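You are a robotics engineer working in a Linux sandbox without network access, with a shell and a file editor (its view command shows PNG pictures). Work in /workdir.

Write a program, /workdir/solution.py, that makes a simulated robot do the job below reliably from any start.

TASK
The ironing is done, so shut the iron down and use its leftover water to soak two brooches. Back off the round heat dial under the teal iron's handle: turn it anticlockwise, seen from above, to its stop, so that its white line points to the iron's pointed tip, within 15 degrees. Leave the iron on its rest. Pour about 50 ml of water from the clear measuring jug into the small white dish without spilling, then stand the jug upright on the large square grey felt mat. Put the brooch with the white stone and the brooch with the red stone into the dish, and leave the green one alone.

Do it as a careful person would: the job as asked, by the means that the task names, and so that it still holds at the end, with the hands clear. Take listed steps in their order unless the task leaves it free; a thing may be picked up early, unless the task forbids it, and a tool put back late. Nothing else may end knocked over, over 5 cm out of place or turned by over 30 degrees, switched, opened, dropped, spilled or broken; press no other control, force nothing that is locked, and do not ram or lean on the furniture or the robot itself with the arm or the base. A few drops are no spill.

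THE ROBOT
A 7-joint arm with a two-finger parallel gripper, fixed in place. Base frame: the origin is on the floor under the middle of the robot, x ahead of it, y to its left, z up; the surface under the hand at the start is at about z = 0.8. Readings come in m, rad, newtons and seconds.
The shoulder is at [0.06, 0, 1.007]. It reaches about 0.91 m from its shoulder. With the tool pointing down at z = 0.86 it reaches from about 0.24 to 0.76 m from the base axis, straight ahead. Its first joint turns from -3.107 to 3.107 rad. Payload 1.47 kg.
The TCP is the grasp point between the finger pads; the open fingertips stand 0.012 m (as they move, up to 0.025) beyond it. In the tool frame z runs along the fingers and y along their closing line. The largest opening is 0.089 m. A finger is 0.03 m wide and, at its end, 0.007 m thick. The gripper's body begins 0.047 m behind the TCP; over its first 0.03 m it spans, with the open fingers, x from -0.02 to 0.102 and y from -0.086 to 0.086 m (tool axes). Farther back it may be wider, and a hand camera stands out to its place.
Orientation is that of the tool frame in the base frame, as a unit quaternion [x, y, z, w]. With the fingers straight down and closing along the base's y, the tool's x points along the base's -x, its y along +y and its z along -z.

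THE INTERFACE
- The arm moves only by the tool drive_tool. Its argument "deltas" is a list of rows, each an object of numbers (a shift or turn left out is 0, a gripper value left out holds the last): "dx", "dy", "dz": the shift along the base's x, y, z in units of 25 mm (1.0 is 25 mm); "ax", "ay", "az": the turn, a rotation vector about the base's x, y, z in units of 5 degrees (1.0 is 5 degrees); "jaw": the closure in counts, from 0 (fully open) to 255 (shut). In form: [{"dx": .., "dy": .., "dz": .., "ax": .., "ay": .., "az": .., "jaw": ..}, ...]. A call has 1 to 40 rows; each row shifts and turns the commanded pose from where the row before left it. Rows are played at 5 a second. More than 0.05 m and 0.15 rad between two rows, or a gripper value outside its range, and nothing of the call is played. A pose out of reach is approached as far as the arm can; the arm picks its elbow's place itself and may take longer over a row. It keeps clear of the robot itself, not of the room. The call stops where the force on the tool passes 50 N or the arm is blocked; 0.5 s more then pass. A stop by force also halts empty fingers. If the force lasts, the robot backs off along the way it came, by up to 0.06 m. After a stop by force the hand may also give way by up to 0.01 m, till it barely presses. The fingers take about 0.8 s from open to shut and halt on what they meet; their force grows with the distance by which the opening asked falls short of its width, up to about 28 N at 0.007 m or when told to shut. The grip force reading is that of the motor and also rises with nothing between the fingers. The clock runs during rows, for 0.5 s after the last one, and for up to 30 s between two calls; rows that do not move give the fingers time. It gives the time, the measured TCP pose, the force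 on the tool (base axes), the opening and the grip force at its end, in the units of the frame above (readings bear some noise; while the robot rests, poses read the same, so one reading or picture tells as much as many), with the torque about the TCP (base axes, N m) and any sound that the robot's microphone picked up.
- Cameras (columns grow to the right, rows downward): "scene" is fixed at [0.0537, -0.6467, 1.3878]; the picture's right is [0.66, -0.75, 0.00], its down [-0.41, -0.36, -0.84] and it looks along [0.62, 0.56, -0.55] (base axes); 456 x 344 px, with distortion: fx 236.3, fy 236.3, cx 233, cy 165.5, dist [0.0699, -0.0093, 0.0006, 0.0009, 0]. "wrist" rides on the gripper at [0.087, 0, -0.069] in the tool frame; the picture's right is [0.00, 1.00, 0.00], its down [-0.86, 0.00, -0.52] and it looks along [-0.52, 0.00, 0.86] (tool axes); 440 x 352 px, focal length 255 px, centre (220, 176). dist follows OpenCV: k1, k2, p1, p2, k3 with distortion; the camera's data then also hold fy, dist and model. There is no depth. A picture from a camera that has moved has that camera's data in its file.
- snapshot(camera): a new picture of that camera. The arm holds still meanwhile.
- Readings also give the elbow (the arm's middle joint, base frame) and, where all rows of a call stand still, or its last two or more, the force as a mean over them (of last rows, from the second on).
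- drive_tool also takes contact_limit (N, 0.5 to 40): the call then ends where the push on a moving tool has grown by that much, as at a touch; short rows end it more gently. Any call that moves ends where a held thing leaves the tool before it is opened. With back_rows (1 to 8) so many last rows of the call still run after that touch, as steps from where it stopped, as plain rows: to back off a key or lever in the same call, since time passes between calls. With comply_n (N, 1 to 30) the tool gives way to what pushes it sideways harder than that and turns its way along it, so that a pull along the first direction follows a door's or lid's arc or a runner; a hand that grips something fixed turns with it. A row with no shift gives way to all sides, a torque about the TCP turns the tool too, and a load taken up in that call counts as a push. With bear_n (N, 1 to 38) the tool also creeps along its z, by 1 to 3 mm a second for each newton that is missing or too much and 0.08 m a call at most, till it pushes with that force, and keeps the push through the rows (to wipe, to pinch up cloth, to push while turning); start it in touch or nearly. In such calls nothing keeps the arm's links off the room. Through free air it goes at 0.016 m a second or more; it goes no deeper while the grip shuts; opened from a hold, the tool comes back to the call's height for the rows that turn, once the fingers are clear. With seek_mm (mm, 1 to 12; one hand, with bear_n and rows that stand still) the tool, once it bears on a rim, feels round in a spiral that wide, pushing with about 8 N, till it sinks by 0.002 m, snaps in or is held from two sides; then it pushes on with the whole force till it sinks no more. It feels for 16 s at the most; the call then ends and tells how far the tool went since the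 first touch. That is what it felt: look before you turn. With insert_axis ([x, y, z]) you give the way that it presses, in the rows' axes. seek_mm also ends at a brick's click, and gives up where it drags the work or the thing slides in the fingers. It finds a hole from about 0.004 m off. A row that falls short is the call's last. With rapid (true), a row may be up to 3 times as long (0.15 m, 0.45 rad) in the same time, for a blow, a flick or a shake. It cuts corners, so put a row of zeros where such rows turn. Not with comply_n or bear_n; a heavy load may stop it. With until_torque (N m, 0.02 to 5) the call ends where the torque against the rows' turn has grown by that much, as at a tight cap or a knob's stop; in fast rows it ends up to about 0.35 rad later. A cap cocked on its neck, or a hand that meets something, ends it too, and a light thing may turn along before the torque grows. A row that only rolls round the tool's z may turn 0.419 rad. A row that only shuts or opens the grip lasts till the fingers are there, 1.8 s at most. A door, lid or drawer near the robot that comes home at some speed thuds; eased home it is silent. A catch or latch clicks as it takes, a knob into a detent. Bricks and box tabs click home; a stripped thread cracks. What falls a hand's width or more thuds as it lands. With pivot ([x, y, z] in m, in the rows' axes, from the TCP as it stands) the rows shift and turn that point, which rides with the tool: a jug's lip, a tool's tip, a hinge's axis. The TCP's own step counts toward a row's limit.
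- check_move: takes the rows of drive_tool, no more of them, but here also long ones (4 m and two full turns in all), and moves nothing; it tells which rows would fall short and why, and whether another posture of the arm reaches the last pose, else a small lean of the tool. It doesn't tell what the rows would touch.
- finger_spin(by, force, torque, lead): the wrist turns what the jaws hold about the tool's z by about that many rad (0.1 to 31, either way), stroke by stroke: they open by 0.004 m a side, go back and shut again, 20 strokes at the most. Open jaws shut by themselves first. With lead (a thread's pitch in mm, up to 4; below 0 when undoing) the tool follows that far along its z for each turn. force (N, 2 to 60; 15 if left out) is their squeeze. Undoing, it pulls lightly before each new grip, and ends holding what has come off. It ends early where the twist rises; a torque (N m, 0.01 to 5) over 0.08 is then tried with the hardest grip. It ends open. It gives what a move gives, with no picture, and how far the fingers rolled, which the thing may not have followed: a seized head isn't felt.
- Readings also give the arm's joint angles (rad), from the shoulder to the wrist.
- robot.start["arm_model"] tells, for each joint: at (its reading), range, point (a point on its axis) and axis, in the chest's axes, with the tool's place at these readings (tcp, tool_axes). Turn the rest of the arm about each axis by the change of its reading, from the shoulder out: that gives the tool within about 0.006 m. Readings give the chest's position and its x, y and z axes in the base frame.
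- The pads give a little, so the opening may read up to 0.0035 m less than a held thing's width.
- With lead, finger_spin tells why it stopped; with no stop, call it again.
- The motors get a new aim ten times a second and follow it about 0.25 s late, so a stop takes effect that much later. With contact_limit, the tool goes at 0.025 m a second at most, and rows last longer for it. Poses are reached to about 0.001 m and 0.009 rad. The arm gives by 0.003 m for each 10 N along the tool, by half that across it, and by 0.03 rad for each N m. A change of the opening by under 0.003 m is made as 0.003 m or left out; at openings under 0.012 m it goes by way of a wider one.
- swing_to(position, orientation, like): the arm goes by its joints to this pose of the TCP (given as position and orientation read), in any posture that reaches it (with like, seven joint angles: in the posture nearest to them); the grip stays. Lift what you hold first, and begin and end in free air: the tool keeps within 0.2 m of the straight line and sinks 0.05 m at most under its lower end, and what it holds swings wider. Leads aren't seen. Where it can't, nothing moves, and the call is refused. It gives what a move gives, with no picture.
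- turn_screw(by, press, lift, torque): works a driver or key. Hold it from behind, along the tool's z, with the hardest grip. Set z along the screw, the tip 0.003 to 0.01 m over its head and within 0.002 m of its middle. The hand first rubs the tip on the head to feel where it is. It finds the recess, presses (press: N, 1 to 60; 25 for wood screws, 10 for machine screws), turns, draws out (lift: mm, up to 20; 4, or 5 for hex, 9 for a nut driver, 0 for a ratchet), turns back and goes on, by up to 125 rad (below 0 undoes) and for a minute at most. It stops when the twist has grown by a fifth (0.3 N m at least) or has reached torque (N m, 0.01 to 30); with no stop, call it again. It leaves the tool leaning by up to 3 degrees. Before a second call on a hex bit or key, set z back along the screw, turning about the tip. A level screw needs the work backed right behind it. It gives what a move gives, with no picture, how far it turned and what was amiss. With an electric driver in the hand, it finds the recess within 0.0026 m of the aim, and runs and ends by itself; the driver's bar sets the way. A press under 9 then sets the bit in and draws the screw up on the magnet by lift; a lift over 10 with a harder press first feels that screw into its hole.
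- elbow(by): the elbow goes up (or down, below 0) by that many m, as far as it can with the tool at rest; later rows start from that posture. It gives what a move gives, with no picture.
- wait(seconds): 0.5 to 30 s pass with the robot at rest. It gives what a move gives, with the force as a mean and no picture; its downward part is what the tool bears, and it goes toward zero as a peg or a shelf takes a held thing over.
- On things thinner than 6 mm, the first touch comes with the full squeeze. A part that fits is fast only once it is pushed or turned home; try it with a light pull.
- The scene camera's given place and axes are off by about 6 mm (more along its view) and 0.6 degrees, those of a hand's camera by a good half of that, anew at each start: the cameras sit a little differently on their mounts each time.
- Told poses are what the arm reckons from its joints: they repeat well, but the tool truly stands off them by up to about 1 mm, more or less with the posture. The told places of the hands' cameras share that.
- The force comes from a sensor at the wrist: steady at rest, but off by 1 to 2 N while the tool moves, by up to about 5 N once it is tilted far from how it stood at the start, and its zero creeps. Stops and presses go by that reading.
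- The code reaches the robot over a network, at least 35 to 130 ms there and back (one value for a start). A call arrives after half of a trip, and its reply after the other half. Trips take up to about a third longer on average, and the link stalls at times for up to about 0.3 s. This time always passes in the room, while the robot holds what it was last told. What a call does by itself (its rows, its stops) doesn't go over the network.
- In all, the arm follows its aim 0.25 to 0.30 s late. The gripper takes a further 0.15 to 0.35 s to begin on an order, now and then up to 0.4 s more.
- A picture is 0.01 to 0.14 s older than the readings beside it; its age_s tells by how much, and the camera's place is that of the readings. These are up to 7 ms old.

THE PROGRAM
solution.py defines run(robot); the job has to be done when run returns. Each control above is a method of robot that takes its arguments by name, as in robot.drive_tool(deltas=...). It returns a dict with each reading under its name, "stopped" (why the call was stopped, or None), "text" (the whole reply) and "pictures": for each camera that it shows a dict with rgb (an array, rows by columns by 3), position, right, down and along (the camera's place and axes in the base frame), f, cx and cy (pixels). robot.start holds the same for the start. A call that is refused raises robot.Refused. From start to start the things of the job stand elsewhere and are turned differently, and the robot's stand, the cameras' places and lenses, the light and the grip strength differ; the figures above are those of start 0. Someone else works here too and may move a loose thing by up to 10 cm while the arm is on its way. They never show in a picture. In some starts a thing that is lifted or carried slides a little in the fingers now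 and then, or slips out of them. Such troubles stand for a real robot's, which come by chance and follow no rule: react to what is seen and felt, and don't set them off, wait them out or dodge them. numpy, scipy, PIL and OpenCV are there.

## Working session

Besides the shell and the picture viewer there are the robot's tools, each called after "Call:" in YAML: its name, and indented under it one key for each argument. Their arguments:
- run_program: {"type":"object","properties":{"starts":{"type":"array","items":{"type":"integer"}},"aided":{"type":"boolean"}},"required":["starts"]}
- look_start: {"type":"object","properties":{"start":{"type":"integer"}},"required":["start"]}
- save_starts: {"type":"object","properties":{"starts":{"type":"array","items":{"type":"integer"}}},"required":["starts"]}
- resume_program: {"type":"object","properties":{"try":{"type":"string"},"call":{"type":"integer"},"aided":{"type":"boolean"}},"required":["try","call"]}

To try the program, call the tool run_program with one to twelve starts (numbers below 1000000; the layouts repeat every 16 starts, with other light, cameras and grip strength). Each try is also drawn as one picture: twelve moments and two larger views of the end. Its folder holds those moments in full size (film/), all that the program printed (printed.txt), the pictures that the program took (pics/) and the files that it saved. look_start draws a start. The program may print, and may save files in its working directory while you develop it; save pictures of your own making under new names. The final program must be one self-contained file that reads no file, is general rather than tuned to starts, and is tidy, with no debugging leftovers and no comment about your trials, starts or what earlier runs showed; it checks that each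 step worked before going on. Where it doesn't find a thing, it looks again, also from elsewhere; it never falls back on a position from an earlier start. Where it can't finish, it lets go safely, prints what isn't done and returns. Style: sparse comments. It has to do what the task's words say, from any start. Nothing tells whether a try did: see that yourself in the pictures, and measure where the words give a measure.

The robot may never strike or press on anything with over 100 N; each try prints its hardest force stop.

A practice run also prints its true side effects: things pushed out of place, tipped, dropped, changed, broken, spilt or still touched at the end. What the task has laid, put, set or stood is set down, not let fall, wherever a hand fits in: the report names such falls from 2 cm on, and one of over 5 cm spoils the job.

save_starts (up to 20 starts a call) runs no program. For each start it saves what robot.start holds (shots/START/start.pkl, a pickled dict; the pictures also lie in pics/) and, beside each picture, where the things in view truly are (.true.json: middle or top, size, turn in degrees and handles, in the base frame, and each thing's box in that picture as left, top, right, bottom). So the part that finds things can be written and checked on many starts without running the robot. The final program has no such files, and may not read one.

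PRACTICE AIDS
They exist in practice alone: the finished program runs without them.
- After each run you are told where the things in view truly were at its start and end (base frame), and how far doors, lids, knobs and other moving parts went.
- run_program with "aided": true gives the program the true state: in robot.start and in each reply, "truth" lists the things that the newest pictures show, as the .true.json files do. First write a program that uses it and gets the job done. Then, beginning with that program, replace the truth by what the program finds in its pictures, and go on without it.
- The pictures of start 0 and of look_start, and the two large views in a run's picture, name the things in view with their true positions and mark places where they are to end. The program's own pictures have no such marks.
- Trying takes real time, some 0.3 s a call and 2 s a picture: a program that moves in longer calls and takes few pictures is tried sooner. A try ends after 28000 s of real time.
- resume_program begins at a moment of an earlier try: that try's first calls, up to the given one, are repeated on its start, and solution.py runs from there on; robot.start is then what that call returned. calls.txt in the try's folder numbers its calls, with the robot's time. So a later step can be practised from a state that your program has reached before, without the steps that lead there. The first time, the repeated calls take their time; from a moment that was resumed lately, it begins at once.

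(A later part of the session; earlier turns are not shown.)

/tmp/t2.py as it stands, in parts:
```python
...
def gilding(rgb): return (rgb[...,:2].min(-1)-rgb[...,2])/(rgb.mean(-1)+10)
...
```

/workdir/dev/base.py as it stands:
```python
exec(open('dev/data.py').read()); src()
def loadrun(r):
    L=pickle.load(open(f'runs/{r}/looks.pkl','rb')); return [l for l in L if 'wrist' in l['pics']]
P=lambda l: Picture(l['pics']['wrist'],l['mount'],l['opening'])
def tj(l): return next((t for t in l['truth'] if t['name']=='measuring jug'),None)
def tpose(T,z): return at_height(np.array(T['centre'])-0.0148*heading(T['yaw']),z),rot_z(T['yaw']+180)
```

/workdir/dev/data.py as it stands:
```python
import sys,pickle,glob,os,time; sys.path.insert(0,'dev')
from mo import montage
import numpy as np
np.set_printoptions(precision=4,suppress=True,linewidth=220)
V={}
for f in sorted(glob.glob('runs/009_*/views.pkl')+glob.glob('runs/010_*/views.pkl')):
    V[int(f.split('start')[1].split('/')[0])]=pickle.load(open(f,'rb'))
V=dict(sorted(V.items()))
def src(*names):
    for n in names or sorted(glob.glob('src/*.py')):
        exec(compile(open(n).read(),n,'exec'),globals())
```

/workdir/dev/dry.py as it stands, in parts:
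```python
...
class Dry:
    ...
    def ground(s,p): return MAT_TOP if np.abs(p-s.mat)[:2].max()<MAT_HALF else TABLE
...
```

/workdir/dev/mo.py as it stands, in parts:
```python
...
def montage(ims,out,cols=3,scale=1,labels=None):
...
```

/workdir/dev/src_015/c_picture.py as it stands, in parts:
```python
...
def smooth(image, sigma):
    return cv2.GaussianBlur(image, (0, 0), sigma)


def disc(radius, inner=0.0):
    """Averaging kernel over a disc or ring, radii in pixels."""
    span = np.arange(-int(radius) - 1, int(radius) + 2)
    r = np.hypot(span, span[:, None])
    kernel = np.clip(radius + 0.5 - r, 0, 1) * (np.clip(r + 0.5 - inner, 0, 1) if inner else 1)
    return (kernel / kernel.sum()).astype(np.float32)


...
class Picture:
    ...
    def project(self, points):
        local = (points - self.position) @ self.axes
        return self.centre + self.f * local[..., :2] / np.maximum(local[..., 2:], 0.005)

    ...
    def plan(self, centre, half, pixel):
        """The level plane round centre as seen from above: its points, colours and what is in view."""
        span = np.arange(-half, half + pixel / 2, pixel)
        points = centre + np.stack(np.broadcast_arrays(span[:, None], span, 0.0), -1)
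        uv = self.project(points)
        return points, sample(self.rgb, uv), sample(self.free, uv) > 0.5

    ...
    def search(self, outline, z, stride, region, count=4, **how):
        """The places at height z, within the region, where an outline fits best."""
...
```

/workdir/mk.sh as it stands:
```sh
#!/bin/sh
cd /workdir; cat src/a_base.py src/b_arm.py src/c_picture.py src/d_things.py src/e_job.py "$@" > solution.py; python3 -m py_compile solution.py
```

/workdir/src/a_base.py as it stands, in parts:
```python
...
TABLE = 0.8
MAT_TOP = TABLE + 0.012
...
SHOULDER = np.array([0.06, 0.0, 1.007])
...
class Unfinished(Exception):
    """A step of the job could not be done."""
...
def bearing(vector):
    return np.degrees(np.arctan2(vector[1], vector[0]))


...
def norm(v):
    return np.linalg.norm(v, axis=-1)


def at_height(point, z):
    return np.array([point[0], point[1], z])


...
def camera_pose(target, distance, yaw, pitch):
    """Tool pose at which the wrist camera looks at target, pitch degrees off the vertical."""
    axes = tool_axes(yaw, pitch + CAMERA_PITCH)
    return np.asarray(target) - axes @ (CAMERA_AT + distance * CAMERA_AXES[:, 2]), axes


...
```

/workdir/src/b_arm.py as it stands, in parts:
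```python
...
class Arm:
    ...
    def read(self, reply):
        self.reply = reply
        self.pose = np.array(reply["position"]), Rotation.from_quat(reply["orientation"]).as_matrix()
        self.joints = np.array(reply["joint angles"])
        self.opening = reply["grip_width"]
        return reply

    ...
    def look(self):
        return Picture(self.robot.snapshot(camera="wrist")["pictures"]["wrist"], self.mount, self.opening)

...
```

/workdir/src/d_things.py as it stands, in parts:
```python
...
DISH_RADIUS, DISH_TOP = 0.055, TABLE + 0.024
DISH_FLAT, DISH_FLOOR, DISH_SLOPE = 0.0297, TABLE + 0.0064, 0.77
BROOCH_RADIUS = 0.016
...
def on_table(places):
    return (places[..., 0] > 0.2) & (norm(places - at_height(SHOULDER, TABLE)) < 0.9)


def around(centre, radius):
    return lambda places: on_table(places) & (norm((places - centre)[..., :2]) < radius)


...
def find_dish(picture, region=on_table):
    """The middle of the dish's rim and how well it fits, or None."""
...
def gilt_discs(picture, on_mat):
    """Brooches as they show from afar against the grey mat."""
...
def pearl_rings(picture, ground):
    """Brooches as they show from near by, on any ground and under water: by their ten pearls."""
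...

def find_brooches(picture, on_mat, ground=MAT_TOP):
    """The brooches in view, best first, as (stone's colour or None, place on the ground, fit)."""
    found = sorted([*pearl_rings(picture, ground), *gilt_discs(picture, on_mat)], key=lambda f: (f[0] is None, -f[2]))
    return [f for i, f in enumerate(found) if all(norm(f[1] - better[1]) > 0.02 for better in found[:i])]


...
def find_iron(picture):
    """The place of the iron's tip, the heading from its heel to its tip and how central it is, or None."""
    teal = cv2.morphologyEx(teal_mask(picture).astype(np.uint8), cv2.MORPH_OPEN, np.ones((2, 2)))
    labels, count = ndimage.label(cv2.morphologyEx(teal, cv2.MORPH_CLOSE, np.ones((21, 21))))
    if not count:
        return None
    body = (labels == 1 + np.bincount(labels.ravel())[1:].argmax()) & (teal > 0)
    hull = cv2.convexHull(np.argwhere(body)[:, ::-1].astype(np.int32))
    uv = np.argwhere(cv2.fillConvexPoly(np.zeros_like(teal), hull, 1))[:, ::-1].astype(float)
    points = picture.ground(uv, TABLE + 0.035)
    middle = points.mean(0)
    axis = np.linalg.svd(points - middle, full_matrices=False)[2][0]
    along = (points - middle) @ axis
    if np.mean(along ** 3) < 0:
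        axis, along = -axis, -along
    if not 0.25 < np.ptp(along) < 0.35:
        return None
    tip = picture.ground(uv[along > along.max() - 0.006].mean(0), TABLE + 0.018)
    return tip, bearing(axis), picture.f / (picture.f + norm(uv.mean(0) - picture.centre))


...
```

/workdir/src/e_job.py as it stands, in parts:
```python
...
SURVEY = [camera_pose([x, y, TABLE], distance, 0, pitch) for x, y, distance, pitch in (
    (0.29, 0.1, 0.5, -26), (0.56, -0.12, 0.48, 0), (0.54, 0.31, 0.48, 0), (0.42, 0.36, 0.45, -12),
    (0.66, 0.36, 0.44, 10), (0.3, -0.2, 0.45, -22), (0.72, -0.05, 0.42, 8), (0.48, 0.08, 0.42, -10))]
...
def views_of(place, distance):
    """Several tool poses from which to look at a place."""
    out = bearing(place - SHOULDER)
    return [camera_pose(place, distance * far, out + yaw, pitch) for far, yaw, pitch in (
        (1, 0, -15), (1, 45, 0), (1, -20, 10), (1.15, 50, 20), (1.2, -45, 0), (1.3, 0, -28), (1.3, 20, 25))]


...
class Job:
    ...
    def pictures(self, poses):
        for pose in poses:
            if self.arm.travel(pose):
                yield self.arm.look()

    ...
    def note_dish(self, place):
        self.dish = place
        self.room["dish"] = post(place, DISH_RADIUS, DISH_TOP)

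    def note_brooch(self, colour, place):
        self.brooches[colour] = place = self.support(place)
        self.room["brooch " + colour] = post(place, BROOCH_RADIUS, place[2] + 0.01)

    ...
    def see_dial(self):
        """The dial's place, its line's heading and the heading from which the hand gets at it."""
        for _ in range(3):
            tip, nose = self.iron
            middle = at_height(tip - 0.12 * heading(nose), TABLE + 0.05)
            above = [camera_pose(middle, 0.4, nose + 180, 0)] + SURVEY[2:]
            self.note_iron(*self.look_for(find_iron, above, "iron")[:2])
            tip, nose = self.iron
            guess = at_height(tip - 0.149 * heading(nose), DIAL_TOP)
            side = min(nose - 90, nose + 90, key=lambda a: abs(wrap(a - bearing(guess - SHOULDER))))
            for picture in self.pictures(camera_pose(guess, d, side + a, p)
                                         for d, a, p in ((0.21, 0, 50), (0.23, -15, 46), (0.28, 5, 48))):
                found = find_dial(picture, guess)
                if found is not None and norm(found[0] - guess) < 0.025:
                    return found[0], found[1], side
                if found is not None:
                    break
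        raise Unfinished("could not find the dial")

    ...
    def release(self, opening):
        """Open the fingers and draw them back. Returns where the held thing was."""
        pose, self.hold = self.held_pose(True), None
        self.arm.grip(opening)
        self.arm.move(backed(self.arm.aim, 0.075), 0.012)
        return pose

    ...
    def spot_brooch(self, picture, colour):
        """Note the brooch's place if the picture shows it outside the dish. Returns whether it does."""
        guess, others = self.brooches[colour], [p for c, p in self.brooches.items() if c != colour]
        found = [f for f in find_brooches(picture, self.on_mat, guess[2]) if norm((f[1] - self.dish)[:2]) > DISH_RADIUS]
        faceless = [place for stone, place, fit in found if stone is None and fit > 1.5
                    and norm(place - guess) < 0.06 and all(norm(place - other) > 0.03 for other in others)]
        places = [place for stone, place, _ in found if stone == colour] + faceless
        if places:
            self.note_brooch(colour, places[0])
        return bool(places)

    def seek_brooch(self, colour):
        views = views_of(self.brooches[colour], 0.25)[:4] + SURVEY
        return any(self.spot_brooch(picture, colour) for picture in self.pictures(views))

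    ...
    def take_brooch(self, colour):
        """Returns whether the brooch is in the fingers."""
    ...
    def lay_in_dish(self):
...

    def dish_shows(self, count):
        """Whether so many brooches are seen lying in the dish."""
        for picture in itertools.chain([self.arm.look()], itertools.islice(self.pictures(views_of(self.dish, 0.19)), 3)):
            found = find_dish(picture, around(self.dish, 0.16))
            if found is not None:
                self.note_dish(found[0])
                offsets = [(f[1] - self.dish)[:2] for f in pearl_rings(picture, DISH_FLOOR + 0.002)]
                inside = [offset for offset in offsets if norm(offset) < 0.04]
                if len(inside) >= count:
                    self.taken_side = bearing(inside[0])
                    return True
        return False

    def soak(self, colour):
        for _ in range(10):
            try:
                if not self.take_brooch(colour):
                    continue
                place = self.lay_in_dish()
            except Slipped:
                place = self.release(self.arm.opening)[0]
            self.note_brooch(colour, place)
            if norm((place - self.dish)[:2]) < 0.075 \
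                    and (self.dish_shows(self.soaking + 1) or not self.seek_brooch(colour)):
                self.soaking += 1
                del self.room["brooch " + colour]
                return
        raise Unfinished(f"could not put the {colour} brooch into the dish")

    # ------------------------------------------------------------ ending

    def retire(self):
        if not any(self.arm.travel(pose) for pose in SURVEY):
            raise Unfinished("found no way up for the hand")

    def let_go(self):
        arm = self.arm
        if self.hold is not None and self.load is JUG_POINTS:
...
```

```bash
cd /workdir; cp -r src /tmp/src_before; python3 - <<'E'
import re
p='src/d_things.py'; s=open(p).read()
s=s.replace('''    if np.mean(along ** 3) < 0:
''','''    if np.sum(along > along.max() - 0.03) > np.sum(along < along.min() + 0.03):
''')
s=s.replace('''def find_brooches(picture, on_mat, ground=MAT_TOP):
    """The brooches in view, best first, as (stone's colour or None, place on the ground, fit)."""
    found = sorted([*pearl_rings(picture, ground), *gilt_discs(picture, on_mat)], key=lambda f: (f[0] is None, -f[2]))
    return [f for i, f in enumerate(found) if all(norm(f[1] - better[1]) > 0.02 for better in found[:i])]
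''','''def gilding(rgb, region):
    """How much more golden each pixel is than most of the region."""
    rgb = smooth(rgb, 0.8)
    gold = (rgb[..., :2].min(-1) - rgb[..., 2]) / (rgb.mean(-1) + 10)
    return (gold - np.median(gold[region])) * region if region.any() else 0 * gold


def gilt_backs(picture, ground):
    """Brooches that lie face down, as they may after a fall."""
    points, rgb, seen = picture.plan(picture.ground(picture.centre, ground + 0.006), 0.3, 0.001)
    gilt = np.float32(gilding(rgb, seen & on_table(points)) > 0.17)
    core, whole, outside = (cv2.filter2D(gilt, -1, disc(*radii)) for radii in ((5,), (16,), (24, 20)))
    fit = (whole - 2 * outside) * (core > 0.7)
    for peak in zip(*np.nonzero((fit > 0.45) & (fit == ndimage.maximum_filter(fit, 25)))):
        yield "hidden", at_height(points[peak], ground), 4 + fit[peak]


def find_brooches(picture, on_mat, ground=MAT_TOP):
    """The brooches in view, best first, as (stone's colour, "hidden" or None, place on the ground, fit)."""
    found = [*pearl_rings(picture, ground), *gilt_discs(picture, on_mat), *gilt_backs(picture, ground)]
    found.sort(key=lambda f: (f[0] is None, -f[2]))
    return [f for i, f in enumerate(found) if all(norm(f[1] - better[1]) > 0.02 for better in found[:i])]


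def dish_load(picture, dish):
    """How many brooches' worth of the dish's floor is covered, and where; None if too much of it is hidden."""
    points, rgb, seen = picture.plan(at_height(dish, DISH_FLOOR + 0.006), 0.07, 0.001)
    floor = norm((picture.ground(picture.project(points), DISH_TOP) - dish)[..., :2]) < 0.05
    if seen[floor].mean() < 0.85:
        return None
    covered = np.uint8(gilding(rgb, seen & floor) > 0.08)
    covered = ndimage.binary_fill_holes(cv2.morphologyEx(covered, cv2.MORPH_CLOSE, np.uint8(disc(4) > 0)))
    covered = cv2.morphologyEx(np.uint8(covered), cv2.MORPH_OPEN, np.uint8(disc(6) > 0)) > 0
    return 1e-6 * covered.sum() / (np.pi * BROOCH_RADIUS ** 2), (points[covered] - dish).sum(0)
''')
open(p,'w').write(s)

p='src/e_job.py'; s=open(p).read()
s=s.replace('''            above = [camera_pose(middle, 0.4, nose + 180, 0)] + SURVEY[2:]
''','''            above = [camera_pose(middle, 0.4, yaw, 0) for yaw in (nose + 180, bearing(middle - SHOULDER))] + SURVEY[2:]
''')
s=s.replace('''        places = [place for stone, place, _ in found if stone == colour] + faceless
''','''        places = [place for stone, place, _ in found if stone in (colour, "hidden")] + faceless
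''')
old=s[s.index('    def dish_shows(self, count):'):s.index('    # ------------------------------------------------------------ ending')]
new='''    def dish_shows(self, count):
        """Whether so many brooches are seen lying in the dish."""
        doubts = 0
        for picture in itertools.chain([self.arm.look()], self.pictures(views_of(self.dish, 0.19))):
            found = find_dish(picture, around(self.dish, 0.16))
            load = found and dish_load(picture, found[0])
            if load:
                self.note_dish(found[0])
                if load[0] > count - 0.5:
                    self.taken_side = bearing(load[1])
                    return True
                doubts += 1
                if doubts == 2:
                    break
        return False

    def soak(self, colour):
        for _ in range(12):
            try:
                if not self.take_brooch(colour):
                    continue
                place, laid = self.lay_in_dish(), True
            except Slipped:
                place, laid = self.release(self.arm.opening)[0], False
            self.note_brooch(colour, place)
            seen_inside = norm((place - self.dish)[:2]) < 0.1 and self.dish_shows(self.soaking + 1)
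            if seen_inside or laid and not self.seek_brooch(colour):
                self.soaking += 1
                del self.room["brooch " + colour]
                return
        raise Unfinished(f"could not put the {colour} brooch into the dish")

'''
s=s.replace(old,new)
open(p,'w').write(s)
E
cat > /tmp/t4.py <<'E'
exec(open('dev/base.py').read())
import re
out=[]
for d in sorted(glob.glob('runs/01[6-9]_*')+glob.glob('runs/020_*')):
    txt=open(d+'/log.txt').read().split('\n'); L={l['n']:l for l in loadrun(d[5:])}
    want=None
    for l in txt:
        m=re.search(r'> dish_shows (\d)',l)
        if m: want=int(m.group(1))
        if '< dish_shows' in l: want=None
        m=re.search(r'find_dish <pic (\d+)> fn = \(\[(.*?)\]',l)
        if m and want:
            r=dish_load(P(L[int(m.group(1))]),np.array([float(x) for x in m.group(2).split()]))
            out.append(f"{d[-2:]}:{m.group(1)} w{want} "+(f"{r[0]:.2f}" if r else 'None'))
print(out)
t=time.time(); n=0
for d in sorted(glob.glob('runs/019_*')+glob.glob('runs/020_*')):
    for l in loadrun(d[5:]):
        n+=1
        for g in (TABLE,):
            f=list(gilt_backs(P(l),g))
            if f: print(d[5:],l['n'],[(x[1][:2],round(float(x[2]),2)) for x in f])
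print(n,time.time()-t)
E
python3 /tmp/t4.py
```

```text
['11:122 w1 0.93', '11:139 w2 1.94', '16:128 w1 1.00', '16:145 w2 0.00', '18:127 w1 1.10', '18:144 w2 2.28', '21:122 w1 1.12', '21:164 w2 2.32', '23:123 w1 1.09', '23:141 w2 2.24', '26:125 w1 1.03', '26:142 w2 2.15', '26:144 w2 2.08', '28:146 w1 1.08', '28:163 w2 2.28', '29:120 w1 1.01', '29:137 w2 2.12', '30:123 w1 1.05', '30:141 w2 2.13', '30:143 w2 2.09', '30:145 w2 2.02', '30:147 w2 2.07', '31:121 w1 1.13', '31:138 w2 2.31', 't9:126 w1 1.15', 't9:156 w2 2.34', '22:125 w1 1.15', '22:142 w2 2.40', '27:129 w1 1.10', '27:146 w2 2.26', '32:126 w1 1.06', '32:160 w2 2.19', '33:127 w1 1.10', '33:161 w2 2.26', '36:112 w1 1.09', '36:129 w2 2.26', '38:123 w1 1.05', '38:140 w2 2.21', '40:130 w1 1.06', '40:147 w2 2.18', '41:149 w1 1.15', '41:166 w2 2.34', '45:130 w1 1.09', '45:147 w2 2.10', '46:128 w1 1.13', '46:146 w2 2.30', '49:145 w1 1.05', '49:163 w2 2.16', '50:123 w1 1.07', '50:140 w2 2.20', '51:125 w1 1.14', '51:142 w2 2.33', '52:129 w1 1.08', '52:146 w2 2.21', '53:126 w1 1.00', '53:143 w2 2.10', '54:184 w1 1.09', '54:202 w2 2.18', '55:142 w1 1.06', '55:177 w2 2.25', '56:123 w1 1.07', '56:140 w2 2.23', '57:184 w1 1.12', '57:201 w2 2.32', '58:142 w1 1.01', '58:159 w2 2.13', '64:176 w1 1.14', '64:206 w2 2.28', '67:156 w1 1.06', '67:186 w2 2.15', '68:142 w1 1.14', '68:157 w2 1.79', '68:159 w2 None', '68:161 w2 None', '68:163 w2 None', '70:174 w1 1.10', '70:208 w2 2.28', '71:158 w1 1.12', '71:176 w2 2.30', '73:142 w1 1.03', '73:160 w2 2.10', '75:157 w1 1.03', '75:174 w2 2.12', '76:191 w1 1.06', '76:208 w2 2.21', '77:158 w1 0.98', '77:193 w2 2.14', '78:172 w1 1.17', '78:191 w2 None', '79:181 w1 1.02', '79:198 w2 2.15', '91:156 w1 0.97', '91:173 w2 2.09', '80:167 w1 1.21', '80:169 w1 None', '80:171 w1 None', '80:234 w2 1.84',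 '80:236 w2 1.90', '80:238 w2 1.86', '81:124 w1 1.07', '81:142 w2 None', '82:136 w1 0.00', '82:138 w1 None', '82:140 w1 None', '82:142 w1 None', '82:162 w1 1.09', '82:195 w2 2.14', '84:110 w1 1.02', '84:128 w2 2.09', '85:128 w1 0.00', '85:130 w1 None', '85:132 w1 None', '85:134 w1 None', '85:174 w2 1.01', '85:176 w2 1.02', '85:178 w2 1.00', '85:180 w2 0.98', '86:144 w1 1.11', '86:204 w2 None', '87:126 w1 1.08', '88:145 w1 1.10', '88:162 w2 2.24', '89:133 w1 1.05', '89:150 w2 2.18', '90:127 w1 1.13', '90:144 w2 2.35', '92:112 w1 1.10', '92:130 w2 2.24']
019_start73 4 [(array([ 0.854 , -0.4021]), 4.45), (array([ 0.854 , -0.4011]), 4.45), (array([ 0.855 , -0.4031]), 4.45), (array([ 0.855 , -0.4021]), 4.45), (array([ 0.855 , -0.4011]), 4.45), (array([ 0.855 , -0.4001]), 4.45), (array([ 0.856 , -0.4031]), 4.45), (array([ 0.856 , -0.4021]), 4.45), (array([ 0.856 , -0.4011]), 4.45), (array([ 0.856 , -0.4001]), 4.45), (array([ 0.856 , -0.3991]), 4.45), (array([ 0.857 , -0.4031]), 4.45), (array([ 0.857 , -0.4021]), 4.45), (array([ 0.857 , -0.4011]), 4.45), (array([ 0.857 , -0.4001]), 4.45), (array([ 0.857 , -0.3991]), 4.45), (array([ 0.858 , -0.4031]), 4.45), (array([ 0.858 , -0.4021]), 4.45), (array([ 0.858 , -0.4011]), 4.45), (array([ 0.858 , -0.4001]), 4.45), (array([ 0.858 , -0.3991]), 4.45)]
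019_start78 144 [(array([ 0.4591, -0.0834]), 4.54)]
019_start78 157 [(array([0.6051, 0.1231]), 4.48)]
020_start80 167 [(array([ 0.259 , -0.1229]), 4.96)]
020_start80 169 [(array([ 0.2677, -0.1212]), 4.86)]
020_start80 171 [(array([ 0.2632, -0.1222]), 4.93)]
020_start80 200 [(array([ 0.2688, -0.1208]), 4.83)]
020_start80 202 [(array([ 0.2568, -0.131 ]), 4.81), (array([ 0.2568, -0.13  ]), 4.81), (array([ 0.2578, -0.131 ]), 4.81), (array([ 0.2578, -0.13  ]), 4.81)]
020_start80 212 [(array([ 0.2579, -0.1212]), 4.86)]
020_start80 216 [(array([ 0.2531, -0.1308]), 4.95)]
020_start80 228 [(array([ 0.2573, -0.1227]), 4.79)]
020_start80 234 [(array([ 0.2582, -0.1253]), 4.8)]
020_start80 236 [(array([ 0.27  , -0.1205]), 4.71)]
020_start80 238 [(array([ 0.265 , -0.1225]), 4.76)]
020_start80 261 [(array([ 0.2716, -0.1206]), 4.68)]
020_start80 263 [(array([ 0.2557, -0.1342]), 4.7)]
020_start80 273 [(array([ 0.2571, -0.1232]), 4.7)]
020_start82 4 [(array([ 0.859, -0.404]), 4.46)]
020_start85 128 [(array([0.3354, 0.2357]), 4.95)]
020_start85 130 [(array([0.3373, 0.2355]), 4.92)]
020_start85 132 [(array([0.3371, 0.2351]), 4.86)]
020_start85 134 [(array([0.3365, 0.2356]), 4.93)]
020_start85 136 [(array([0.3347, 0.2353]), 4.99)]
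020_start85 138 [(array([0.3356, 0.2357]), 4.96)]
020_start85 140 [(array([0.3344, 0.2354]), 4.98)]
020_start85 142 [(array([0.3342, 0.2347]), 4.99)]
020_start85 148 [(array([0.3334, 0.2339]), 5.0)]
020_start85 156 [(array([0.3355, 0.2376]), 4.89)]
020_start85 176 [(array([0.3364, 0.2356]), 4.91)]
020_start85 178 [(array([0.3395, 0.238 ]), 4.56)]
020_start85 182 [(array([0.3364, 0.2355]), 4.95)]
020_start85 184 [(array([0.3379, 0.2366]), 4.79)]
020_start85 186 [(array([0.3356, 0.2376]), 4.76)]
020_start85 188 [(array([0.3329, 0.2351]), 5.0)]
020_start87 143 [(array([0.3941, 0.1042]), 5.0)]
020_start87 145 [(array([0.3937, 0.1035]), 4.99)]
020_start87 147 [(array([0.3947, 0.104 ]), 4.98)]
020_start87 149 [(array([0.3949, 0.1049]), 4.96)]
020_start87 151 [(array([0.3937, 0.1022]), 4.97)]
020_start87 157 [(array([0.3936, 0.1005]), 5.0)]
020_start87 165 [(array([0.3934, 0.1035]), 5.0)]
020_start90 11 [(array([0.4297, 0.2778]), 4.47), (array([0.5997, 0.1538]), 4.78)]
020_start90 46 [(array([0.3939, 0.3236]), 4.48), (array([0.4719, 0.4846]), 4.47)]
020_start90 109 [(array([ 0.2213, -0.1217]), 4.73)]
020_start90 113 [(array([0.4737, 0.239 ]), 4.64)]
1050 91.18670773506165
```

```bash
cd /workdir; cat > /tmp/t5.py <<'E'
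exec(open('dev/base.py').read())
ims=[];labs=[]
for r,n,xy in (('019_start78',144,(0.4591,-0.0834)),('019_start78',157,(0.6051, 0.1231)),('020_start90',11,(0.5997, 0.1538)),('020_start90',46,(0.3939, 0.3236)),('020_start90',109,(0.2213,-0.1217)),('020_start90',113,(0.4737,0.239)),('019_start73',4,(0.855,-0.402)),('016_start16',145,(0.268,-0.125))):
    l=[l for l in loadrun(r) if l['n']==n][0]; p=P(l); im=np.clip(p.rgb,0,255).astype(np.uint8).copy()
    uv=p.project(np.array([*xy,0.806])); cv2.circle(im,tuple(int(x) for x in uv),25,(255,0,0),1); ims.append(im); labs.append(f'{r[-2:]}:{n}')
montage(ims,'out/a.png',4,1.0,labs)
E
python3 /tmp/t5.py
```

```text
(no output)
```

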